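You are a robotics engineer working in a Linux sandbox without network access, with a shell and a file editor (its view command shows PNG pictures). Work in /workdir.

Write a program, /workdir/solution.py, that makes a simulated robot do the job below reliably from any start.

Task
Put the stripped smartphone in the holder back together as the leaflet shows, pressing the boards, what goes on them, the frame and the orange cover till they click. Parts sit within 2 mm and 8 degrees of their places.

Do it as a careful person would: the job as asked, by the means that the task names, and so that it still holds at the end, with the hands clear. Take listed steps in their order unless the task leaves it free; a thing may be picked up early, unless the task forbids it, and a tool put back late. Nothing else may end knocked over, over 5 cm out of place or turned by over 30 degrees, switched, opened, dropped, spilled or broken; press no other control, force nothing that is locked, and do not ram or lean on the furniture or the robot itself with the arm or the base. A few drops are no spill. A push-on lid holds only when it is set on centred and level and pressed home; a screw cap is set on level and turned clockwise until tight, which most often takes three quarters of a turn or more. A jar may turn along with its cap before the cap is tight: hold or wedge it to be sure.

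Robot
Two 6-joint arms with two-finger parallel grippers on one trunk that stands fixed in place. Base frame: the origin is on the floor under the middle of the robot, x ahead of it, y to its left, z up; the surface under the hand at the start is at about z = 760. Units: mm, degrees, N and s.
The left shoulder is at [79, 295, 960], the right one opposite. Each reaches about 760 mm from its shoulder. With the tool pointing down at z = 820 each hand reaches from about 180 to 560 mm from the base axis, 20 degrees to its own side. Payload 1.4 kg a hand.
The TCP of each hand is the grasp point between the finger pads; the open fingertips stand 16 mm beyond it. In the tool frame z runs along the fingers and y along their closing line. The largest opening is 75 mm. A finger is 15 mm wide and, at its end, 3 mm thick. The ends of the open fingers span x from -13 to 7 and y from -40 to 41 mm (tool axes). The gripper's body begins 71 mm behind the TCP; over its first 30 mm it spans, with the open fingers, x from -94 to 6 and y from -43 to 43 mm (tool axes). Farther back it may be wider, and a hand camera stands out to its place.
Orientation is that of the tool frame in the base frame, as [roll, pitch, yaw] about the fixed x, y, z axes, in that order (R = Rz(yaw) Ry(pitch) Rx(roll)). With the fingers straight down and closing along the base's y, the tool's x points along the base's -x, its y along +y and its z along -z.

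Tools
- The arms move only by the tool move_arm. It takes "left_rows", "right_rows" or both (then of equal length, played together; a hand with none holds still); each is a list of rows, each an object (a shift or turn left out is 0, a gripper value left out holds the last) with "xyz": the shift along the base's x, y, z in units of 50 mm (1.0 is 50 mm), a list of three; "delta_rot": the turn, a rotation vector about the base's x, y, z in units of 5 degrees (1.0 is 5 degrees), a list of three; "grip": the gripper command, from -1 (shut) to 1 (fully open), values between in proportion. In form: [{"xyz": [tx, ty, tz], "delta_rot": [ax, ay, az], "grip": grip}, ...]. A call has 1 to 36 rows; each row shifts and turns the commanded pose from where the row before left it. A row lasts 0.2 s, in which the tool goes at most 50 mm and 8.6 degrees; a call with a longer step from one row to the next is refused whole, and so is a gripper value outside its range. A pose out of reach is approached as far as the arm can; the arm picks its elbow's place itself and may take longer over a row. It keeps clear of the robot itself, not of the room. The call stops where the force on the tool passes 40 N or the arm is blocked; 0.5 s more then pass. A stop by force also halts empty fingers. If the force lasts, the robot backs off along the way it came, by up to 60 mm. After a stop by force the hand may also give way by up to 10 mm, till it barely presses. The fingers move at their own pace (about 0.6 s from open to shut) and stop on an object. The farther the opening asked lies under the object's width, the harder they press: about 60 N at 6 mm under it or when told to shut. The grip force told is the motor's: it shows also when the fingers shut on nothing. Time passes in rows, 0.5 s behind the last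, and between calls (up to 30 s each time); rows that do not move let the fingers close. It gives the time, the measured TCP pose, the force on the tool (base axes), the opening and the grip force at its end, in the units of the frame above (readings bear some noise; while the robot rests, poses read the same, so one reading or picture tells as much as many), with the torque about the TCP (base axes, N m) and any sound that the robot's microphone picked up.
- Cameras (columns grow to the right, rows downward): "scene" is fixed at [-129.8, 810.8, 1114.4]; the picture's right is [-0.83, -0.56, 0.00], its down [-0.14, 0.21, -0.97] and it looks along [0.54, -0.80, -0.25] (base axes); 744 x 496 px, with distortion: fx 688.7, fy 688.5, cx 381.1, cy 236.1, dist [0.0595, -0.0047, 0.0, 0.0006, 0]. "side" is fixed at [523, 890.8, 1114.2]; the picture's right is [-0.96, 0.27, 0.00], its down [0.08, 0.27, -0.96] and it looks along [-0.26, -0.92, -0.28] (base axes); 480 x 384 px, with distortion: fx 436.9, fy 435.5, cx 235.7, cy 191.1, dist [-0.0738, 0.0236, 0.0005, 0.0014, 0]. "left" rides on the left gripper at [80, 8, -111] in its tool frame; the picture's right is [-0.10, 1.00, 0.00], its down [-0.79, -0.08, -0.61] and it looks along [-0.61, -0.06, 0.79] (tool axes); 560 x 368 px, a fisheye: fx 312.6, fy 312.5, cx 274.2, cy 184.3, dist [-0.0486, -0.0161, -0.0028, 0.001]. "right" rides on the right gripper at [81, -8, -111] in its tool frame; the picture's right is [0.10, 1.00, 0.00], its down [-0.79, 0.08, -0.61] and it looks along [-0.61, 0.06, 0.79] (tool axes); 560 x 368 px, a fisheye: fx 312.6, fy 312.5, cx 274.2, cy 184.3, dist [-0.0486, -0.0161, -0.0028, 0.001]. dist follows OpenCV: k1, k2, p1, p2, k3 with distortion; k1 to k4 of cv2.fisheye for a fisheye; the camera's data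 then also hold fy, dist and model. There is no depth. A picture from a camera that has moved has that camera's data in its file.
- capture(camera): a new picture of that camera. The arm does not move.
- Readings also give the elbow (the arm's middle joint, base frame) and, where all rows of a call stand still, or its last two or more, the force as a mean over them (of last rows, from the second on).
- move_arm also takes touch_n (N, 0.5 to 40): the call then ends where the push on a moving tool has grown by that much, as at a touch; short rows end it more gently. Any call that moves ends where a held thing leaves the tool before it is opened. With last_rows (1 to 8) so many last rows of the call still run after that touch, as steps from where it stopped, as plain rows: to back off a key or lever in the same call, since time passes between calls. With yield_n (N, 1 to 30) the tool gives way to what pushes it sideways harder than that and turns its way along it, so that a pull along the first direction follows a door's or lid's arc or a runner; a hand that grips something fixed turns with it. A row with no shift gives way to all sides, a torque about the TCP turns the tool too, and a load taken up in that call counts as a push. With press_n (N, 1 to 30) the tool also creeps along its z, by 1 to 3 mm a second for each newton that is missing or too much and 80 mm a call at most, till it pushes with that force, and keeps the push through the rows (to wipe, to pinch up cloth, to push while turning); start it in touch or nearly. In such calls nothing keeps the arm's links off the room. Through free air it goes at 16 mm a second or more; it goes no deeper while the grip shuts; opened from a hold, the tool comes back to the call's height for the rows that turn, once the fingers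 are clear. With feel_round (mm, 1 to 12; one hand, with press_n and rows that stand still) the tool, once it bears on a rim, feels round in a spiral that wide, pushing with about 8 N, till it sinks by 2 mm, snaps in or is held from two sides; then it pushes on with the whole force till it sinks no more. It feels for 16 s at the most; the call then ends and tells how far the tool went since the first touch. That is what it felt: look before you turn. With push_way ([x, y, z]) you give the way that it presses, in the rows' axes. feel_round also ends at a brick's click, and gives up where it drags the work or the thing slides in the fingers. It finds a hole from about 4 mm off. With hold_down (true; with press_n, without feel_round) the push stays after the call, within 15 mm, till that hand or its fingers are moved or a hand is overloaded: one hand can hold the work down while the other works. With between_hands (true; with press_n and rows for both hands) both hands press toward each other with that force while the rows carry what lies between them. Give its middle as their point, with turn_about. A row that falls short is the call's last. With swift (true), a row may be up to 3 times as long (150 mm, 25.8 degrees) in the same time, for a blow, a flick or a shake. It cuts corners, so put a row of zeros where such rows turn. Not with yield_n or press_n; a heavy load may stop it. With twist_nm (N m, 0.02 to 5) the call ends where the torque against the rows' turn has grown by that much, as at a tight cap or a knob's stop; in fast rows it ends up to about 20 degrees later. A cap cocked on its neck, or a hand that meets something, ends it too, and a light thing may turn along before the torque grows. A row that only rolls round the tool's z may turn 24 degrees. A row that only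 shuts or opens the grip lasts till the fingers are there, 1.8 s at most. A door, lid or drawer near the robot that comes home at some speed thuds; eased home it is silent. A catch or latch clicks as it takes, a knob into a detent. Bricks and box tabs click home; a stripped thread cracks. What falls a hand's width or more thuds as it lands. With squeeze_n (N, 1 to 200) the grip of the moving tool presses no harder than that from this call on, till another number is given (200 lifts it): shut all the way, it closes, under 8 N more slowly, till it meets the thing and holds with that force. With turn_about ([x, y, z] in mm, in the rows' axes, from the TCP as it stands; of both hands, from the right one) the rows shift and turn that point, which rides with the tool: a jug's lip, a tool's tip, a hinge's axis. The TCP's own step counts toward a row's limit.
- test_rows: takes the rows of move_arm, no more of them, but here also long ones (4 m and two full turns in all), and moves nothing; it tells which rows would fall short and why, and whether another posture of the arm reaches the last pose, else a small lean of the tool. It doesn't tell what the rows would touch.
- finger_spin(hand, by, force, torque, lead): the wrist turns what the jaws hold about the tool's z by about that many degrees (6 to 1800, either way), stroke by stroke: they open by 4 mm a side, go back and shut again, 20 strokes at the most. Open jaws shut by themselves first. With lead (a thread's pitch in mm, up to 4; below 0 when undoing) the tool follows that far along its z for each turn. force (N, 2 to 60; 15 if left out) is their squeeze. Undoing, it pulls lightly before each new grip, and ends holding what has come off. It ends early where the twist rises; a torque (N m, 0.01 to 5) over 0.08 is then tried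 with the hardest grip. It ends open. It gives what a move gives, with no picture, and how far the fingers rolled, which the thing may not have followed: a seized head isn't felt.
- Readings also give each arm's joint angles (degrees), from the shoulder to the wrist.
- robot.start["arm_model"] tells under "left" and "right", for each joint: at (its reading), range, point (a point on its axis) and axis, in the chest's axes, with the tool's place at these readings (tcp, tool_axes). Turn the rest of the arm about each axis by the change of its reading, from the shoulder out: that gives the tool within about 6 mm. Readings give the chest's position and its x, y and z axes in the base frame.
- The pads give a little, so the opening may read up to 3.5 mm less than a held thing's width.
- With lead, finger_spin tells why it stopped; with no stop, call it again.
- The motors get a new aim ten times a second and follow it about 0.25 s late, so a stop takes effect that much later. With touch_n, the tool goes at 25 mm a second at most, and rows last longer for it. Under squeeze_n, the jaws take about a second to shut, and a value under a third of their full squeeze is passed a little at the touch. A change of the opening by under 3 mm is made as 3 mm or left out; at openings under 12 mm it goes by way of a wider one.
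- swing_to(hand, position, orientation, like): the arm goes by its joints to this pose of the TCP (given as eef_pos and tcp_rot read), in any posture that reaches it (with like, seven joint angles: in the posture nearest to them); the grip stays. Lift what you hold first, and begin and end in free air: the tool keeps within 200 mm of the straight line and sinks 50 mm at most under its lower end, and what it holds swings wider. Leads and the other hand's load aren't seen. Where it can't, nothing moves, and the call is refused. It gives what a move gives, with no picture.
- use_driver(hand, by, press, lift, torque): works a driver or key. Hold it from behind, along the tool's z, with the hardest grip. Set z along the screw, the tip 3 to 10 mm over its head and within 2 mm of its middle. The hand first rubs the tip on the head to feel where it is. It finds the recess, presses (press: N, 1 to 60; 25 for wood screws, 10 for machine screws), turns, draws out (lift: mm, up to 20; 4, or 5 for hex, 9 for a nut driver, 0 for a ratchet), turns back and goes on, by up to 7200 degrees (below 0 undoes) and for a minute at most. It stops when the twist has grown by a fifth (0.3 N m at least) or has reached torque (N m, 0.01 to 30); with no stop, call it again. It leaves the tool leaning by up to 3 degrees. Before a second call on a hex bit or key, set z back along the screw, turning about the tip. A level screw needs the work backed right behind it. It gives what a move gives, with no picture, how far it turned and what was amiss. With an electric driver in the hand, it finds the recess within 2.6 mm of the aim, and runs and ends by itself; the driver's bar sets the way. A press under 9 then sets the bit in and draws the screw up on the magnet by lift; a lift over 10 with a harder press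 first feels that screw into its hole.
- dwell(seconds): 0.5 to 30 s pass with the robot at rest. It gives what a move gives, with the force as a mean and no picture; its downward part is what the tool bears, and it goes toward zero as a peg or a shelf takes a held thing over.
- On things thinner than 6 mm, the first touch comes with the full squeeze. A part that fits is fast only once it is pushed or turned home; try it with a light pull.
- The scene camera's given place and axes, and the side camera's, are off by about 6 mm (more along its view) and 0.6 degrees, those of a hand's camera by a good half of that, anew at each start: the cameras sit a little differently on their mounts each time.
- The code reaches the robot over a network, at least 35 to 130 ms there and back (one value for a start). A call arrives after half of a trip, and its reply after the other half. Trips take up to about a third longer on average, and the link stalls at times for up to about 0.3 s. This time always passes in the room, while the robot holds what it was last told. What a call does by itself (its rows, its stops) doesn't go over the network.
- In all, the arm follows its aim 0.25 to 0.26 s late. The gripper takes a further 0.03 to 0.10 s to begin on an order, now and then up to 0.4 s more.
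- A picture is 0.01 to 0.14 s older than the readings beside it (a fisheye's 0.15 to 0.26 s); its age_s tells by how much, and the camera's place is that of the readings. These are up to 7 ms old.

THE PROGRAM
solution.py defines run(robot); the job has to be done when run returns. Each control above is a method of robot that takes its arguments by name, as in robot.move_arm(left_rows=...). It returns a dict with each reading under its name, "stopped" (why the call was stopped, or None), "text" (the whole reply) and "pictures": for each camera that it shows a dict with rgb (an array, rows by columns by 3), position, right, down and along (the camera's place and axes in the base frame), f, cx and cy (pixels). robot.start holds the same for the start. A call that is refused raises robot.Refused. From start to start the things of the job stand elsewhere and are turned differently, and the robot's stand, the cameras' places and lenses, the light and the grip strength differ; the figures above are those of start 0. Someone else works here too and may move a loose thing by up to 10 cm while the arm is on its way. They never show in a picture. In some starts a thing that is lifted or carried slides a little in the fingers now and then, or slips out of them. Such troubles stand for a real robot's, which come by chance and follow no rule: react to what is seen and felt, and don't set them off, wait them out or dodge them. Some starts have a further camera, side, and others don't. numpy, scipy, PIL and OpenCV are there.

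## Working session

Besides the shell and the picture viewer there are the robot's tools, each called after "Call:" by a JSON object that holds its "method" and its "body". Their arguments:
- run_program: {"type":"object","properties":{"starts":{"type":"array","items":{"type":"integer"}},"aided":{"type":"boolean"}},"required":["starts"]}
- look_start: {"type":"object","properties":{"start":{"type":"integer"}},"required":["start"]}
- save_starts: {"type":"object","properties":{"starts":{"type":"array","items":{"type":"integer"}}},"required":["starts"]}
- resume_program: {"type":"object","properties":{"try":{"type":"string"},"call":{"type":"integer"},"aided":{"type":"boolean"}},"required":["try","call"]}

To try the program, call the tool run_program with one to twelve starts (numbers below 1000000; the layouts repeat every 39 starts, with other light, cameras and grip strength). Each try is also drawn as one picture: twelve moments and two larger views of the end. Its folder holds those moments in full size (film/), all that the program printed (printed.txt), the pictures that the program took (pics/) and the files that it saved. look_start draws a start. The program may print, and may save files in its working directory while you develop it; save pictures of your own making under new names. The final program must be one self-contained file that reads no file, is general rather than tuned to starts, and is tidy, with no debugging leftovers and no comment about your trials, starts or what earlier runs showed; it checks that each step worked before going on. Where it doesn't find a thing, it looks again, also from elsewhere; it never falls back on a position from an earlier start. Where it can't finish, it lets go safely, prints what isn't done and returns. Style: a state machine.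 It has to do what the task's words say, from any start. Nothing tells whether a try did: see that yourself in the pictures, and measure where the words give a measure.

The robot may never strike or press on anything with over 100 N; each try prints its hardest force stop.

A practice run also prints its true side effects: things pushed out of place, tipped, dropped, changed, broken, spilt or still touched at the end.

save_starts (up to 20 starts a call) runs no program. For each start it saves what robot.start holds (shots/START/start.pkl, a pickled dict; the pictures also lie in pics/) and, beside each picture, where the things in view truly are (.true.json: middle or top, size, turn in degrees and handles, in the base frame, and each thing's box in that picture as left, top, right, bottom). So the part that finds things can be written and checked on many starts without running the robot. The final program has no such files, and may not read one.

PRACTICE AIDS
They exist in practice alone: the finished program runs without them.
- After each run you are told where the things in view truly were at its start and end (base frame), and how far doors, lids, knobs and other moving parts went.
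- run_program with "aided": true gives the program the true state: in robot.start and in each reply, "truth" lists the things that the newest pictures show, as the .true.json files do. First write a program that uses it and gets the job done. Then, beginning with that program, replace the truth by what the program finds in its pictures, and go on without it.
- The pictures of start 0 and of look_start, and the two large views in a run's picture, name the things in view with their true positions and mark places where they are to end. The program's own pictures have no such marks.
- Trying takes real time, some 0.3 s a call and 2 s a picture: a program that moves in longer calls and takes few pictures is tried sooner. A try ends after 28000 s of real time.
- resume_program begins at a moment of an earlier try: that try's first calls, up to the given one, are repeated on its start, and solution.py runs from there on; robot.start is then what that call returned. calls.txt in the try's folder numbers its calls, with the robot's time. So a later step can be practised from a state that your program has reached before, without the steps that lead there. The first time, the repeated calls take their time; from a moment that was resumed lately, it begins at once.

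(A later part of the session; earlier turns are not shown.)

```bash
cd /workdir/dev; cat src/35_find.py
```

```text
# ---------------------------------------------------------------- finding parts

def over_mat(points):
    """How far points lie within the mat's outline (negative outside)."""
    x, y = points[..., 0], points[..., 1]
    return np.minimum(np.minimum(x - MAT[0], MAT[1] - x), np.minimum(y - MAT[2], MAT[3] - y))


def over_holder(point, margin=0.0):
    return bool(np.all(np.abs(point[:2]) < np.array(HOLDER[:2]) + margin))


class Drawing:
    """How a part at a pose looks from a place; project gives the pixels of points."""

    def __init__(self, part, placed, eye, project, margin):
        pixels = project(apply(placed, part.points))
        self.corner = np.floor(pixels.min(0)).astype(int) - margin
        self.size = np.ceil(pixels.max(0)).astype(int) + margin + 1 - self.corner
        self.fine = 3 if self.size.max() < 80 else 1
        pixels = np.rint(16 * ((pixels - self.corner + 0.5) * self.fine - 0.5)).astype(np.int32)
        self.faces = np.zeros(self.size[::-1] * self.fine, np.uint8)      # the face at each spot, counted from one
        sights = apply(inverse(placed), eye) - part.points[part.starts[:-1]]
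        for face in np.flatnonzero((sights * part.normals).sum(1) > 0):
            cv2.fillPoly(self.faces, [pixels[part.starts[face]:part.starts[face + 1]]],
                         int(face) + 1 if part.paints[face] else 0, shift=4)

    def painted(self, values, blur):
        """The picture of a row of values for each face, blurred like a camera's."""
        image = np.vstack([0 * values[0], values]).astype(np.float32)[self.faces]
        return cv2.GaussianBlur(cv2.resize(image, self.size, interpolation=cv2.INTER_AREA), (0, 0), blur)


class Backdrop(enum.Enum):
    """What a part is seen against."""
    BENCH, PHONE, ANYTHING = range(3)


def compare(view, seen, part, placed, shifts, backdrop=Backdrop.BENCH):
    """The evidence in a view for a part at a pose moved by each of these shifts, and how much of it is seen.

    It is the mean log odds of its pixels against their showing the backdrop; without one, their mean likeness.
    On the bench, pixels close round it that don't look like the bench speak against it.
    """
    middle, on_bench = apply(placed, part.middle), backdrop is Backdrop.BENCH
    centre = view.pixels(middle + np.pad(shifts, ((1, 0), (0, 3 - shifts.shape[1]))))
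    scale = view.focal[0] / np.linalg.norm(middle - view.eye)
    drawing = Drawing(part, placed, view.eye, view.pixels, round(3 * scale) + 2)
    columns, rows = (start + np.arange(size) for start, size in zip(drawing.corner, drawing.size))
    bare, plain = view.bare if on_bench else (np.full_like(view.shades, 0.7), None)
    ground, ceiling, mat = (layer.take(rows, 0, mode="clip").take(columns, 1, mode="clip") for layer in (bare, view.ceiling, view.mat))
    lit = np.clip((part.normals @ placed[2, :3] - 0.15) / 0.7, 0, 1)[:, None]
    shine = part.looks[:, 3:]
    aside = 0.19 - 0.12 * shine + (0.13 + 0.14 * shine) * cv2.mean(ground)[:3]      # the light on upright faces
    doubt = lit * (0.13 + 0.12 * shine) + (1 - lit) * 0.35 + 0.6 * lit * (1 - lit)
    image = drawing.painted(np.hstack([part.looks[:, :3] * (lit + (1 - lit) * aside), 0 * lit + 1, doubt]), 0.9)
    if over_mat(apply(placed, part.corners)).max() < 1 and over_mat(middle + unit(view.eye - middle)) > over_mat(middle):
        image *= ~mat[..., None]      # it lies behind the mat's edge
    share = image[..., 3:4]
    expected = tint(np.minimum(image[..., :3] + (1 - share) * ground, ceiling))
    slope = cv2.magnitude(*(cv2.Sobel(expected, -1, *way, ksize=1) for way in ((1, 0), (0, 1))))
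    spread = cv2.magnitude((image[..., 4:] + 0.15 * (1 - share)) * np.float32([1, 0.2, 0.14]), 0.3 * slope)
    stride = 1 + int(math.sqrt(share.sum() / 250))
    chosen = (rows[:, None] % stride == 0) & (columns % stride == 0)
    inner = chosen & (share[..., 0] > (0.4 if on_bench else 0.8))
    offsets = np.rint(centre[1:] - centre[0]).astype(int)

    def spots(where):
        v, u = np.nonzero(where)
        return np.ravel_multi_index((rows[v] + offsets[:, 1:], columns[u] + offsets[:, :1]), seen.shape, "clip")

    at = spots(inner)
    change, spread = view.tints.reshape(-1, 3).take(at, 0) - expected[inner], spread[inner]
    shown, count, clutter = seen.take(at), max(inner.sum(), 1), 0
    if backdrop is Backdrop.PHONE:      # the hand shades the phone, and the phone shines
        spread = spread * np.float32([1.5, 1, 1])
        like = 0.45 * np.log(0.1 + likeness(change, spread) / spread.prod(1) / (150 + view.usual.take(at)))
    elif on_bench:
        like = 0.45 * np.log(0.1 + likeness(change, spread) / spread.prod(1) / (150 + 3000 * plain.take(at)))
        outside = cv2.distanceTransform(np.uint8(share < 0.3), cv2.DIST_L2, 3)
        about = spots(chosen & (outside > 1.5) & (outside < 1.5 + 2.5 * scale))
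        clutter = (1.0 if part.small else 0.4) * (seen.take(about) * np.maximum(1 - 3 * plain.take(about), 0)).sum(1)
    else:
        like = likeness(change, spread)
    return ((shown * like).sum(1) - clutter) / count, shown.sum(1) / count


class Chart:
    """The whole bench from straight above, pieced together from many views."""

    CELL, ORIGIN, HEIGHT = 2.0, np.array([-226.0, -380.0]), 4.0

    def __init__(self, sights):
        x, y = np.arange(self.ORIGIN[0], 104, self.CELL), np.arange(self.ORIGIN[1], -self.ORIGIN[1], self.CELL)
        grid = np.stack(np.broadcast_arrays(x[:, None], y[None], self.HEIGHT), -1)
        total, mixed = 1e-9, 0.0
        for view, seen in sights:
            pixels = view.pixels(grid)
            layers = view.colours(pixels, np.dstack([view.tints, view.ceiling, 1 - view.bare[1]]).astype(np.float32))
            weight = view.colours(pixels, np.float32(seen)) * (200 / np.linalg.norm(grid - view.eye, axis=2)[..., None]) ** 6
            total, mixed = total + weight, mixed + weight * layers
        self.seen = total[..., 0] > 0.002
        mixed = np.float32(mixed / total)
        self.tints, self.ceiling, self.strange = mixed[..., :3], mixed[..., 3:6], mixed[..., 6] * self.seen

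    def peaks(self, scores, least, apart, count):
        """The cells with the highest scores."""
        scores, cells = scores.copy(), []
        while len(cells) < count and scores.max() > least:
            cells.append(np.unravel_index(scores.argmax(), scores.shape))
            cv2.circle(scores, tuple(map(int, cells[-1][::-1])), round(apart / self.CELL), -1.0, -1)
        return cells

    def specks(self, count):
        """Where something small may lie."""
        smooth = cv2.GaussianBlur(self.strange, (0, 0), 4 / self.CELL)
        xx, xy, yy = (cv2.Sobel(smooth, -1, *order, ksize=3) for order in ((2, 0), (1, 1), (0, 2)))
        roundness = -(xx + yy) / 2 - 0.8 * np.hypot((xx - yy) / 2, xy)
        return [self.ORIGIN + self.CELL * np.array(cell) for cell in self.peaks(roundness, 0.035, 9, count)]

    def likely_lies(self, part):
        """Where a large part may lie, and at which bearings."""
        paints, scores = {paint for paint in part.paints if paint}, []
        likes = [likeness(self.tints - tint(np.minimum(paint.rgb, self.ceiling)), (0.3, 0.06, 0.045)) for paint in paints]
        layers = [np.float32(self.seen * (2 * like + self.strange - 1.5)) for like in likes] + [-0.5 * self.strange]
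        bearings = np.arange(0, 360 / part.symmetry, 12)
        for bearing in bearings:
            drawing = Drawing(part, turn("z", bearing), 1e5 * UP, lambda points: points[:, 1::-1] / self.CELL, 4)
            masks = [drawing.painted(np.equal(part.paints, paint)[:, None], 0.3) for paint in paints]
            outside = cv2.distanceTransform(np.uint8(sum(masks) < 0.3), cv2.DIST_L2, 3)
            score = sum(cv2.filter2D(layer, -1, mask, anchor=(-drawing.corner).tolist(), borderType=cv2.BORDER_CONSTANT)
                        for layer, mask in zip(layers, masks + [np.float32((outside > 1.5) & (outside < 3.5))]))
            scores.append(score / np.sum(masks))
        return [(self.ORIGIN + self.CELL * np.array(cell), bearings[np.argmax(scores, 0)[cell]])
                for cell in self.peaks(np.max(scores, 0), -0.3, 0.7 * part.radius, 3)]


def levels_at(part, place, reach):
    """The heights of what may bear a part near a place; None stands for leaning on the mat's edge."""
    depth = over_mat(np.asarray(place))
    return ([0.0] * int(depth > -reach) + [TABLE_Z] * int(depth < reach - min(part.half))
            + [None] * int(-part.radius - reach < depth < reach) + [STAND_Z] * int(part.on_stand and depth > 0))


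def resting(part, facing, place, level):
    """The pose of a part with this rotation whose middle is over a place."""
    rotation, corners = facing[:3, :3], part.corners - part.middle
    if level is None:
        beyond = np.array([MAT[0] - place[0], place[0] - MAT[1], MAT[2] - place[1], place[1] - MAT[3]])
        outward = np.array([[-1, 0, 0], [1, 0, 0], [0, -1, 0], [0, 1, 0]])[beyond.argmax()]
        extent, thickness, tilt = (corners @ rotation.T @ outward).max(), (corners @ rotation[2]).max(), 0.0
        for _ in range(4):
            tilt = min(50 * DEG, math.atan2(-TABLE_Z, beyond.max() + extent * math.cos(tilt) - thickness * math.sin(tilt)))
        rotation, level = spin(np.cross(UP, outward), tilt) @ rotation, TABLE_Z
    return shift(place[0], place[1], level - (corners @ rotation[2]).min()) @ pose(rotation) @ shift(*-part.middle)


@dataclass
class Find:
    score: float
    pose: np.ndarray
    level: float


def sights_of(views, hidden):
    """Each view with the pixels in which it shows the bench, and not one of these things."""
    return [(view, view.free & view.bench & ~view.behind(hidden)) for view in views]


def best_sights(sights, part, place, count=3):
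    ring = np.array([[place[0] + x, place[1] + y, 3.0] for x, y in itertools.product(np.linspace(-0.6, 0.6, 3) * part.radius, repeat=2)])
    merits = [view.shows(view.pixels(ring), seen).mean() * (200 / np.linalg.norm(view.eye - ring[4])) ** 2 for view, seen in sights]
    return [sights[i] for i in np.argsort(merits)[::-1][:count] if merits[i] > 0.25 * max(merits) > 0]


def search(sights, part, around, reach, bearings, swing, facing, level, hopeless=-math.inf):
    """The best pose of a part within reach of a place and within a swing of these bearings, and the evidence for it."""
    step = np.clip(min(part.half) / 3, 1.4, 4)
    spread = step * np.arange(-(reach // step), reach // step + 1)
    shifts = np.stack(np.meshgrid(spread, spread), -1).reshape(-1, 2)
    fine = np.stack(np.meshgrid(*[np.linspace(-1, 1, 5)] * 2), -1).reshape(-1, 2)
    around = np.array(around[:2], float)
    for some, slack in ((1 + 2 * part.long, 0.4), (2, 0.2), (4, 0)):
        poses = [resting(part, turn("z", bearing) @ facing, around, level) for bearing in bearings]
        scores, shares = np.array([np.sum([compare(*sight, part, placed, shifts) for sight in sights[:some]], axis=0)
                                   for placed in poses]).swapaxes(0, 1)
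        scores /= np.maximum(shares, 0.8)
        bonus = 0.1 * part.on_stand * np.cos(part.symmetry * DEG * np.array([[heading(placed)] for placed in poses]))
        scores += bonus
        i, j = np.unravel_index(scores.argmax(), scores.shape)
        around += shifts[j]
        found = Find(scores[i, j], shift(*shifts[j]) @ poses[i], level)
        if found.score < hopeless - slack:
            break
        bearings, shifts = bearings[i] + swing * np.array([-0.67, 0, 0.67]), step * fine
        step, swing = step / 2.5, swing / 3
    if len(sights) > 1 and found.score > hopeless - 0.25:      # each view may be a little off
        shifts = 1.8 * fine
        scores, shares = np.array([compare(*sight, part, found.pose, shifts) for sight in sights[:4]]).swapaxes(0, 1)
        best = np.arange(len(scores)), (scores - 0.025 * (shifts ** 2).sum(1)).argmax(1)
        found.score = (scores - 0.025 * (shifts ** 2).sum(1))[best].sum() / max(shares[best].sum(), 0.8) + bonus[i, 0]
    depth = over_mat(around)
    if level == 0 and depth < -1.5 or level is None and depth > 2.5 or level == TABLE_Z and depth > 2 - min(*part.half, part.height / 2):
        found.score -= 0.3      # it couldn't lie so
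    return found


def search_lies(sights, part, place, bearing, least, prejudice):
    """The best way for a part to lie near a place; the plain ways are preferred, upright by so much."""
    best, reach, odd = Find(least, None, None), 5 if part.small else 10, prejudice < math.inf
    for facing, level in itertools.product(part.facings(odd), levels_at(part, place, reach) if sights else []):
        span = 360 / part.symmetry if abs(facing[2, 2]) > 0.5 else 360
        bearings, swing = (np.arange(0, span, 30), 15) if part.speck(odd) else (bearing + np.array([-6, 0, 6]), 3)
        find = search(sights, part, place, reach, bearings, swing, facing, level, best.score)
        find.score -= (prejudice if facing[2, 2] < 0.5 else 0) + min(0.08, prejudice) * (level is None)
        find.score -= min(0.2, 2 * prejudice) * (part.on_stand and level != STAND_Z)
        if DEBUG > 1: print("     ", part.name, place, facing[2, :3], level, round(find.score, 2))  # dev
        best = max(best, find, key=lambda f: f.score)
    return best


def silhouette(part, placed):
    """A part's corners, with a margin."""
    return apply(placed, part.corners + np.sign(part.corners - part.middle) * [1, 1, 0.4] * (1.2 + part.radius / 30))


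def on_stand(part, placed):
    return part.on_stand and bool(abs(placed[2, 3] - STAND_Z) < 1)


SURVEY_ROUNDS = ((0.6, False, math.inf), (0.45, True, math.inf), (-0.4, True, 0.15))


def take_stock(views, parts, hidden, shunned, rounds, near=None):
    """Finds these parts in the views, anywhere or near a place; shunned are (part, place) pairs that have proved wrong.

    Each round has the least score that counts, whether small parts are sought, and the prejudice for upright ones.
    """
    found, hidden = {}, list(hidden)
    for least, small, prejudice in rounds:
        missing = [part for part in parts if part not in found and (small or not part.small)]
        if not missing:
            continue
        sights, offers = sights_of(views, hidden), []
        chart = Chart(sights)
        specks = [(place, 0) for place in chart.specks(len(missing) + 7)]
        for part in missing:
            speck = part.speck(prejudice < math.inf)
            lies = specks * int(speck) + ([] if part.small else chart.likely_lies(part))
            if near is not None:
                lies = [lie for lie in lies if np.linalg.norm(lie[0] - near) < 15] or [(near, 0)] * int(speck)
            for place, bearing in lies:
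                find = search_lies(best_sights(sights, part, place), part, place, bearing, least, prejudice)
                find.score -= 0.3 * sum(other is part and np.linalg.norm(place - at) < 10 for other, at in shunned)
                if DEBUG and find.pose is not None: print(prejudice, part.name, place, round(find.score, 2), find.level, find.pose[2, :3])  # dev
                offers += [(find, part)] * int(find.score > least)
        for find, part in sorted(offers, key=lambda offer: -offer[0].score):
            plumb = apply(find.pose, part.middle) + np.outer(np.arange(-9, 10), UP)
            if part not in found and all(gap_to(plumb, [(other.pose, p.blocks)]) > 1 for p, other in found.items()):
                found[part] = find
                hidden += [silhouette(part, find.pose)] + [apply(find.pose, part.stand_corners)] * on_stand(part, find.pose)
    return found


DEBUG, DUMP = False, []  # dev


def fit_part(views, part, start, information, reaches=(3, 2, 1.5), expected=None):
    sights = [(view, part.edges_from(apply(inverse(start), view.eye))) for view in views]
    return fit_edges(sights, start, information, reaches, expected)


def lying(placed, rise, tilt):
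    """Information matrix of a part that lies on something, with its height and tilt known so well."""
    to_outer = np.kron(np.eye(2), placed[:3, :3])
    return to_outer.T @ certainty((2, 2, rise), (tilt, tilt, 8)) @ to_outer


def lies_flat(placed):
    return np.abs(placed[2, :3]).max() > math.cos(1.5 * DEG)


def lies_plainly(part, placed):
    """Upright and, if it is small, clear of the mat's edge."""
    return placed[2, 2] > math.cos(1.5 * DEG) and (not part.small or over_mat(placed[:3, 3]) > 6)


def fit_lying(views, part, start):
    """The pose of a part on the bench, from a rough one."""
    if not lies_flat(start):
        return fit_part(views, part, start, lying(start, 1.2, 8 if part.small else 3), (4, 3, 2, 1.5)).pose
    flat = fit_part(views, part, start, lying(start, 0.03, 0.05))
    free = flat if part.small else fit_part(views, part, flat.pose, lying(start, 2, 3), (6, 4, 2.5, 1.5))
    return free.pose if free.matched > 1.15 * flat.matched + 5 else flat.pose


def resemblance(views, part, placed):
    """From 0 to 1: how well the pictures' colours match those of a part at a pose."""
    like, seen = np.sum([compare(view, view.free, part, placed, np.zeros((1, 2)), Backdrop.ANYTHING) for view in views], axis=0)[:, 0]
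    return like / (seen + 1e-6)


def best_fit(views, part, expected, information, nudges):
    """The best of several edge fits, begun at these shifts from where a part is expected."""
    fits = [fit_part(views, part, expected @ shift(*nudge), information, (2.5, 1.5, 1.5), expected) for nudge in nudges]
    for fit in fits:
        fit.resemblance = resemblance(views, part, fit.pose)
    return max(fits, key=lambda f: (f.share + 0.1) * (f.resemblance + 0.1) * (1 - 0.01 * apart(expected, f.pose)[0] ** 2))


def blur(view, point):
    """How much less surely a view tells a point's x and y than a steep one does."""
    sight = unit(view.eye - point)
    return 1 + max(0.0, 0.7 / sight[2] - 1) * np.abs(unit(sight[:2]))


def evidence_on_phone(views, part, placed, shifts=np.zeros((1, 3))):
    """How far the views speak for a part on the phone; for a large one, which hides the phone, its looks are enough."""
    evidence = []
    for backdrop, toll in [(Backdrop.PHONE, 0.0)] * (not part.shell) + [(Backdrop.ANYTHING, 0.55)] * (not part.tumbles):
        scores, shares = np.sum([compare(view, view.free, part, placed, shifts, backdrop) for view in views], axis=0)
        evidence.append(scores / np.maximum(shares, 0.8) - toll)
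    return np.max(evidence, axis=0)


def find_on_phone(views, part, expected, reach):
    """A part that lies as expected on the phone, or within reach of there and a little higher; gives its pose and a score."""
    step, swing = np.clip(min(part.half) / 3, 1.3, 3), min(15, 120 / part.radius)
    spread = step * np.arange(-(reach // step), reach // step + 1)
    shifts = np.array(list(itertools.product(spread, spread, (0, 1.2, 2.4, 4))))
    bearings = [bearing for bearing in swing * np.arange(-3, 4) if -180 < bearing * part.symmetry <= 180]
    poses = [expected @ turn("z", bearing) for bearing in bearings]
    scores = np.array([evidence_on_phone(views, part, placed, shifts) for placed in poses])
    starts = [expected]
    for _ in range(3):
        i, j = np.unravel_index(scores.argmax(), scores.shape)
        starts.append(shift(*shifts[j]) @ poses[i])
        scores[max(i - 1, 0):i + 2, np.linalg.norm(shifts - shifts[j], axis=1) < 1.5 * step] = -math.inf
    fits = [fit_part(views, part, start, certainty(1.5, min(8, 100 / part.radius)), (3, 2, 1.5, 1.5)) for start in starts]
    fits.append(fit_part(views, part, expected, certainty((0.3, 0.3, 0.05), (0.1, 0.1, min(2, 15 / part.radius))), (2, 1.5, 1.5)))
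    scores = np.array([evidence_on_phone(views, part, fit.pose)[0] + fit.share for fit in fits])
    favoured = scores[-1] + (0.22 if part.small else 0.08) * (not part.clicks) > scores.max()      # a free fit always matches a little better
    log("  fits", scores, tw(inverse(expected) @ fits[scores.argmax()].pose))  # dev
    return fits[-1 if favoured else scores.argmax()].pose, scores.max()
```

```bash
cd /workdir/dev; cat src/25_parts.py; cat t_stock.py; cat ds.py; cat pre.py
```

```text
# ---------------------------------------------------------------- the parts
# A part's frame has its origin under its middle and, once it is seated, the mat frame's axes.

class Paint(enum.Enum):
    """Red, green and blue in the light from above, with the mat as the standard; then how much it shines."""
    RED = (1.17, 0.5, 0.45, 0)
    AMBER = (1.3, 0.85, 0.5, 0.3)
    ORANGE = (1.43, 0.72, 0.38, 0)
    YELLOW = (1.33, 1.13, 0.53, 0)
    GREEN = (0.53, 0.77, 0.57, 0.9)
    BLUE = (0.55, 0.68, 1.0, 0.3)
    NAVY = (0.6, 0.66, 0.76, 0.9)
    BLACK = (0.39, 0.39, 0.42, 0.4)
    GLASS = (0.47, 0.45, 0.44, 1)
    GREY = (0.62, 0.64, 0.67, 0)
    MESH = (0.77, 0.74, 0.68, 0.25)
    WHITE = (1.52, 1.5, 1.42, 0)
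    STEEL = (1.02, 1.0, 0.95, 0.5)
    SILVER = (1.55, 1.52, 1.45, 0.9)
    GOLD = (1.4, 1.17, 0.6, 1)

    @property
    def rgb(self):
        return np.array(self.value[:3])


@dataclass
class Shape:
    """A block, a disc or a flat patch on a part; one without paint is a hole."""
    size: tuple
    z: tuple
    paint: Paint
    at: tuple = (0.0, 0.0)
    corner: float = 0.0
    solid: bool = True

    def covers(self, points, margin=0.0):
        beyond = np.abs(points[:, :2] - self.at) - np.array(self.size) / 2 + self.corner
        return np.linalg.norm(np.maximum(beyond, 0), axis=1) + np.minimum(beyond.max(1), 0) < self.corner + margin

    def rim(self, gap):
        """Points round its outline, and their outward normals."""
        flat, points, normals = np.array(self.size) / 2 - self.corner, [], []
        trim = 0 if self.corner else 0.9
        for normal in np.array([[1, 0], [0, 1], [-1, 0], [0, -1]]):
            across = normal[::-1] * [-1, 1]
            out, half = abs(flat @ normal), abs(flat @ across)
            if half > trim:
                for along in np.linspace(trim - half, half - trim, max(2, int(2 * half / gap))):
                    points.append((out + self.corner) * normal + along * across)
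                    normals.append(normal)
            count = math.ceil(self.corner * math.pi / 2 / gap)
            for angle in (np.arange(count) + 0.5) * math.pi / 2 / max(count, 1):
                normals.append(normal * math.cos(angle) + across * math.sin(angle))
                points.append(out * normal + half * across + self.corner * normals[-1])
        return np.array(points) + self.at, np.column_stack([normals, np.zeros(len(normals))])

    def faces(self):
        """Its faces' outlines and normals, the top last."""
        corners = np.array([(1, 1), (-1, 1), (-1, -1), (1, -1), (1, 1)]) * (np.array(self.size) / 2 - self.corner) + self.at
        ring = []
        for quarter, (a, b) in enumerate(zip(corners, corners[1:])):
            angles = (quarter + np.linspace(0, 1, 4 if self.corner else 1)[::-1]) * math.pi / 2
            arc = (a + self.corner * np.column_stack([np.cos(angles), np.sin(angles)]))[::-1]
            count = math.ceil(np.linalg.norm(b - a) / 20)
            ring += [*arc[:-1], *(arc[-1] + (b - a) * i / count for i in range(count))]
        low, high = (np.column_stack([ring, np.full(len(ring), z)]) for z in self.z)
        for i in range(len(ring)) if self.solid else ():
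            yield np.array([low[i - 1], low[i], high[i], high[i - 1]]), unit(np.cross(low[i] - low[i - 1], UP))
        if self.solid:
            yield low, -UP
        yield high, UP


def patch(size, z, paint, at=(0.0, 0.0), corner=0.0):
    return Shape(size, (z, z), paint, at, corner, False)


def spot(width, z, paint, at=(0.0, 0.0)):
    return patch((width, width), z, paint, at, width / 2)


def socket(size, at, board):
    """The low wall round a seat on a board."""
    return [Shape((size[0] + 2.5, size[1] + 2.5), (2, 3.1), Paint.STEEL, at), patch(size, 2.85, board, at)]


@dataclass
class Grip:
    """Two opposite faces: their normal's axis, their middle, how far apart and how long and high they are."""
    axis: int
    middle: tuple
    width: float
    length: float
    z: tuple
    floor: float        # the fingers stay this far over the part's underside at its seat
    cost: float = 0.0
    squeeze: float = 45.0
    seats: bool = True      # or it only serves to lay the part down elsewhere
    give: float = 1.5       # how much narrower the part may prove


class Guide(enum.Enum):
    """What leads a part into its seat; the value is the way to draw its low corner, outwards or inwards."""
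    POCKET = 1
    NOTHING = 0
    LID = -1


class Part:
    """A part with its seat (on the phone or on a board), the height of the rim round that, and where to press it."""

    def __init__(self, name, shapes, seat, symmetry, rim, grips=None, floor=0.0, on=None, guide=Guide.POCKET,
                 clicks=True, press=(0, 0, 0), on_stand=False, thin=False, slack=2.6):
        self.name, self.shapes, self.symmetry, self.on, self.clicks = name, shapes, symmetry, on, clicks
        self.seat, self.rim, self.guide, self.on_stand = shift(*seat), rim, guide, on_stand
        self.press_at, self.press_opening = np.array(press[:2], float), press[2]
        solids = [shape for shape in shapes if shape.solid]
        self.half = np.max([np.abs(s.at) + np.array(s.size) / 2 for s in solids], axis=0)
        self.height = max(s.z[1] for s in solids)
        self.radius = math.hypot(*self.half)
        self.small, self.long, self.shell = self.radius < 12, max(self.half) > 30, self.radius > 60
        self.tumbles, self.near_square = self.radius < 17, symmetry == 2 and np.ptp(self.half) < 0.6
        self.shortfall = guide.value * np.minimum(slack, 0.52 * self.half)      # of its low corner, as it is set down
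        self.thin = thin        # it doesn't stand out of the fingers far enough to be pressed home in them
        self.middle = np.array([0, 0, self.height / 2])
        self.corners = np.array(list(itertools.product(*zip(-self.half, self.half), (0, self.height))))
        self.skirt = np.array([[*point, min(self.height, 3)] for point in Shape(2 * self.half, (0, 0), None).rim(1.5)[0]])
        self.stand = np.array([[*-np.maximum(self.half - 2.5, 3), -STAND_Z], [*np.maximum(self.half - 2.5, 3), -0.5]])
        self.stand_corners = np.array(list(itertools.product(*self.stand.T)))
        self.blocks = np.array([[[*(s.at + k * np.array(s.size) / 2), z] for k, z in zip((-1, 1), s.z)] for s in solids])
        self.grips = grips or [Grip(axis, (0, 0), 2 * self.half[axis], 2 * self.half[1 - axis], (0, self.height), floor)
                               for axis in (0, 1) if 2 * self.half[axis] < FULL_OPENING - 10]
        self.edges = np.vstack([rows for shape in shapes for rows in self.edges_of(shape)])
        outlines, normals, self.paints = zip(*((*face, shape.paint) for shape in shapes for face in shape.faces()))
        self.points, self.normals = np.vstack(outlines), np.array(normals)
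        self.starts = np.cumsum([0, *map(len, outlines)])       # where each face's outline begins among the points
        self.looks = np.array([paint.value if paint else (0, 0, 0, 0) for paint in self.paints])

    def edges_of(self, shape):
        points, outward = shape.rim(1.2 if self.radius < 20 else 2.0)
        below = [s.paint for s in self.shapes[:self.shapes.index(shape)] if s.covers(np.array([shape.at]))[0]]
        step = unit(shape.paint.rgb - below[-1].rgb) if below and shape.paint and below[-1] else ANY
        each = np.ones((len(points), 1))
        along = np.cross(UP, outward)
        body, facing = shape.solid and shape.z[0] == 0, outward - 0.25 * UP
        yield np.hstack([points, each * shape.z[1], along, -outward, each * step, each * UP, facing if body else each * UP])
        if body:
            yield np.hstack([points, each * shape.z[0], along, each * UP, each * ANY, facing, facing])
            yield np.hstack([points, each * shape.z[0], along, -outward, each * ANY, each * -UP, each * -UP])

    def edges_from(self, eye):
        """The edges that the part itself doesn't hide from a place in its frame."""
        points = self.edges[:, None, :3]
        way = unit(eye - points) + 1e-9
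        inset = np.array([0.5, 0.5, 0.3])
        a, b = (self.blocks[:, 0] + inset - points) / way, (self.blocks[:, 1] - inset - points) / way
        hidden = np.maximum(np.minimum(a, b).max(2), 0.6) < np.maximum(a, b).min(2)
        return self.edges[~hidden.any(1)]

    def turns(self):
        """The turns about its z that leave it as it is."""
        return [turn("z", 360 * i / self.symmetry) for i in range(self.symmetry)]

    def facings(self, odd):
        """The rotations that lay it upright each way round or, if it can tumble and odd ones are wanted, on any face."""
        if not self.speck(odd):
            return [turn("z", angle) for angle in range(0, 360 // self.symmetry, 90 if np.ptp(self.half) < 5 else 180)]
        return [np.eye(4)] + ([turn("x", 90), turn("x", 180)] + [turn("y", 90)] * (self.symmetry < 4 and self.small)) * odd

    def speck(self, odd):
        """Whether its outline tells too little of its bearing."""
        return self.small or self.tumbles and odd


def make_parts():
    """The parts in the leaflet's order."""
    p = Paint
    loose = dict(rim=2.1, floor=3.0, clicks=False)
    logic = Part("logic board", [
        Shape((50, 34.5), (0, 2), p.NAVY), *socket((13.1, 15.2), (13.15, -7.85), p.NAVY),
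        *socket((15.2, 14.2), (-11.5, -6.7), p.NAVY), *socket((10.2, 10.2), (12.0, 10.7), p.NAVY),
        *socket((12.2, 12.2), (-12.5, 10.2), p.NAVY),
        *[Shape((3.5, 12.05), (2, 6.55), p.STEEL, (x, 0.1)) for x in (-23.27, 23.27)]],
        (0, 30.7, FLOOR_Z), 1, 2.1, on_stand=True,
        grips=[Grip(0, (0, 0.1), 50, 12, (2, 6.5), 3.0)] + [Grip(1, (x, 0.1), 12, 3.5, (2, 6.5), 3.4, 3) for x in (-23.3, 23.3)])
    charging = Part("charging board", [
        Shape((28.1, 21.3), (0, 2), p.GREEN), *socket((12.2, 18.3), (-7.02, -0.36), p.GREEN),
        Shape((8.9, 6.85), (2, 5.55), p.SILVER, (6.15, -7.9))],
        (-5.6, -53.5, FLOOR_Z), 1, 2.1, on_stand=True, press=(-1, 2, 0),
        grips=[Grip(0, (6.15, -7.9), 9, 7, (2, 5.5), 3.3), Grip(1, (6.15, -7.9), 7, 9, (2, 5.5), 2.7)])
    return [
        Part("headphone module", [Shape((7.9, 12.9), (0, 5.7), p.WHITE),
                                  *[patch((5.85, 1.55), 5.9, p.GOLD, (0, y)) for y in (-3.63, 0, 3.63)]],
             (17, 57.8, FLOOR_Z), 2, **loose),
        Part("selfie camera", [Shape((9.1, 9.1), (0, 5.0), p.AMBER), spot(5.85, 5.25, p.GLASS)],
             (-17, 59.5, FLOOR_Z), 4, **loose),
        Part("earpiece", [Shape((13.95, 6.95), (0, 4.95), p.BLACK), patch((11.4, 4.9), 5.15, p.RED)],
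             (0, 61, FLOOR_Z), 2, **loose),
        Part("vibration motor", [Shape((9.85, 9.85), (0, 5.1), p.SILVER, corner=4.925), spot(6.6, 5.25, p.BLUE)],
             (17.5, -55.5, FLOOR_Z), 12, **loose),
        charging, logic,
        Part("sim reader", [Shape((13.1, 15.1), (0, 3.7), p.WHITE), patch((7.9, 8.9), 3.9, p.RED),
                            patch((4.7, 5.3), 3.95, p.GOLD)],
             (13.15, -7.85, 2), 2, 1.6, floor=2.1, on=logic, on_stand=True, thin=True),
        Part("shield can", [Shape((15.0, 14.05), (0, 3.7), p.GOLD)],
             (-11.6, -8.2, 2), 2, 1.6, floor=2.1, on=logic, on_stand=True, thin=True),
        Part("wide camera", [Shape((10, 10), (0, 5.85), p.BLACK), spot(5.8, 6.5, p.BLUE), spot(2.8, 6.5, p.GLASS)],
             (12.0, 10.7, 2), 4, 1.6, floor=2.8, on=logic),
        Part("main camera", [Shape((11.9, 11.9), (0, 6.75), p.SILVER), spot(9.65, 7.15, p.GLASS)],
             (-12.5, 10.2, 2), 4, 1.6, floor=3.4, on=logic),
        Part("loudspeaker", [Shape((11.9, 18), (0, 5.2), p.GREY), patch((8.5, 13.3), 5.6, p.MESH)],
             (-6.7, -0.6, 2), 2, 1.6, on=charging,      # a finger beside the charging socket is apt to wedge
             grips=[Grip(0, (0, 0), 11.9, 18, (0, 5.2), 2.8, 6), Grip(1, (0, 0), 18, 11.9, (0, 5.2), 2.8)]),
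        Part("battery", [Shape((48, 52), (0, 5.85), p.WHITE), patch((48, 4.4), 5.9, p.YELLOW, (0, 23.8))],
             (0, -15.1, FLOOR_Z), 1, **loose),
        Part("link strip", [Shape((7.2, 60.2), (4.3, 5.27), p.AMBER),
                            *[Shape((6.3, 5.1), (0, 5.55), p.SILVER, (0, y)) for y in (-33.33, 33.33)]],
             (1.4, -14.7, FLOOR_Z + 2), 2, 2.8, guide=Guide.NOTHING, press=(0, 0, 64),
             thin=True, grips=[Grip(0, (0, 0), 7, 30, (4.3, 5.3), floor, cost, 20) for floor, cost in ((1.8, 0), (3.2, 4))]),
        Part("connector clip", [Shape((18.6, 9.1), (1.4, 2.35), p.STEEL),
                                *[Shape((5.6, 8.9), (0, 3.6), p.STEEL, (x, 0)) for x in (-12.1, 12.1)],
                                *[spot(1.85, 3.7, p.BLACK, (x, 0)) for x in (-12.0, 12.0)]],
             (1.4, -11.7, 5.7), 2, 0.8, on=logic, guide=Guide.NOTHING, on_stand=True,
             grips=[Grip(0, (0, 0), 29.8, 8.9, (0, 3.6), 1.0)] + [Grip(1, (x, 0), 8.9, 5.6, (0, 3.6), 0.4, 1) for x in (-12.1, 12.1)]),
        Part("mid frame", [Shape((55.6, 137), (0, 10.5), p.GREY, corner=7.2), patch((53, 53.9), 10.5, None, (0, -14.95)),
                           patch((36.6, 13.4), 10.7, p.WHITE, (0, 23.66)), spot(10.7, 10.5, None, (-12.5, 40.75)),
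                           spot(8.7, 10.5, None, (12.1, 41.25))],
             (0, 0, FLOOR_Z), 1, 4.0, press=(0, -13, 66), slack=1.5,
             grips=[Grip(0, (0, 0), 55.6, 137, (0, 10.5), 4.0), Grip(1, (0, 40.25), 56.5, 20, (9, 10.5), 4.0, 6, seats=False)]),
        Part("rear cover", [Shape((59.05, 140), (0, 10.3), p.ORANGE, corner=9.3),
                            patch((41.9, 17.9), 10.7, p.BLACK, (0, 40.73), 5.2)],
             (0, 0, FLOOR_Z + 1), 1, 7.0, floor=4.0, guide=Guide.LID, press=(0, 0, 40), slack=1.9)]
from ds import *
from t_plan import true_pose
def report(run,V):
    TR=truth(lay(run));parts=make_parts();t=time.process_time()
    F=take_stock(V,parts,[HOLDER_CORNERS,KNOB_CORNERS],[],SURVEY_ROUNDS);out=[];sc=[]
    for p in parts:
        q,tilt=true_pose(p,TR);c=tr(run,p)['w']
        if p not in F: out.append(f'MISSING {p.name} {c} tilt {tilt}');sc.append('--');continue
        f=F[p];m=apply(f.pose,p.middle);e=np.linalg.norm((m-c)[:2]);n=360/p.symmetry;dy=(heading(f.pose)-heading(q)+n/2)%n-n/2;ft=np.degrees(np.arccos(min(1,f.pose[2,2])));sc.append(f'{f.score*100:.0f}')
        if e>4 or (abs(dy)>16 and p.symmetry<12 and tilt<50) or abs(ft-tilt)>9 or abs(m[2]-c[2])>3.5 or f.score<.25 or tilt>15: out.append(f'{"WRONG "+str(m.round()) if e>8 else ""}{p.name} {c} e {e:.1f} dz {m[2]-c[2]:.1f} dy {dy:.0f} tilt {ft:.0f}/{tilt} sc {f.score:.2f}')
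    print(run,len(V),f'cpu {time.process_time()-t:.0f}',' '.join(sc),end='');print('',*out,sep='\n    ',flush=True)
if __name__=='__main__':
    S.DEBUG='-d' in sys.argv
    for pat in sys.argv[1:]:
      for run in runs(pat): report(run,views(run))
from pre import *
import glob
from t_plan import true_pose
def runs(pat='*'): return [f[5:-4] for f in sorted(glob.glob(f'data/{pat}.pkl'))]
def views(run):
    out=[]
    for d in pickle.load(open(f'/workdir/dev/data/{run}.pkl','rb')):
        v=View.__new__(View);v.__dict__.update({k:x for k,x in d.items() if k not in("shades","tints","bare")});out.append(v)
    return out
def lay(run): return int(run.split('start')[1])%39
def tr(run,part): return [t for n,t in truth(lay(run)).items() if n.endswith(part.name)][0]
def crop(v,c,half=22,k=3,gain=1.2):
    c=v.pixels(np.array(c,float));M=np.array([[k,0,k*(half-c[0])],[0,k,k*(half-c[1])]],float)
    return np.clip(cv2.warpAffine(v.rgb,M,(2*half*k,)*2,flags=cv2.INTER_CUBIC)*gain,0,255).astype(np.uint8)[::-1,::-1].copy()
def best(V,c,n=3):
    c=np.array(c,float);ring=c+np.array([[x,y,0] for x in(-8,8) for y in(-8,8)])
    return sorted([v for v in V if v.shows(v.pixels(ring)).all()],key=lambda v:np.linalg.norm(v.eye-c))[:n]
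import sys; sys.path.insert(0,'/workdir/dev')
import devrun,pickle,time
from truth import truth
S=devrun.load(); globals().update({k:v for k,v in S.__dict__.items() if not k.startswith('__')})
np.set_printoptions(precision=2,suppress=True,linewidth=200)
_f={}
def P(*a):
    if 'log' not in _f: _f['log']=open('log.txt','w')
    print(*[round(x,2) if isinstance(x,float) else x for x in a],file=_f['log'],flush=True)
def tw(m): return to_twist(m)*[1,1,1,57.3,57.3,57.3]
OUT=[]
def flush(n=0):
    if 'v' not in _f: _f['v']=open('views2.pkl','wb')
    while len(OUT)>n: v=OUT.pop(0);pickle.dump({k:x for k,x in v.__dict__.items() if k not in('tints','fit','free','bare','shades','ceiling','mat','bench','usual')}|{'free':np.packbits(v.free),'share':v.fit.share,'matched':v.fit.matched},_f['v'])
    _f['v'].flush()
def keep(v,job):
    v.tag=(job.arm.name,job.part and job.part.name);v.n=getattr(v,'n',job.robot.n);v.held=job.held if job.arm.gripped else None;v.mount=job.arm.mount;OUT.append(v);flush(3)
    if v.fit.share<.45: P('  (bench share',v.fit.share,v.fit.matched,'call',v.n,')')
S.log,S.keep,S.tw,S.time,S.DEV_CHECK=P,keep,tw,time,False
def loadviews(run):
    f=open(f'/workdir/runs/{run}/views2.pkl','rb');out=[]
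    while True:
        try: d=pickle.load(f)
        except EOFError: return out
        v=View.__new__(View);v.__dict__.update({k:x for k,x in d.items() if k not in('mat','bench','bare')});v.free=np.unpackbits(v.free).reshape(v.rgb.shape[:2])>0;out.append(v)
```

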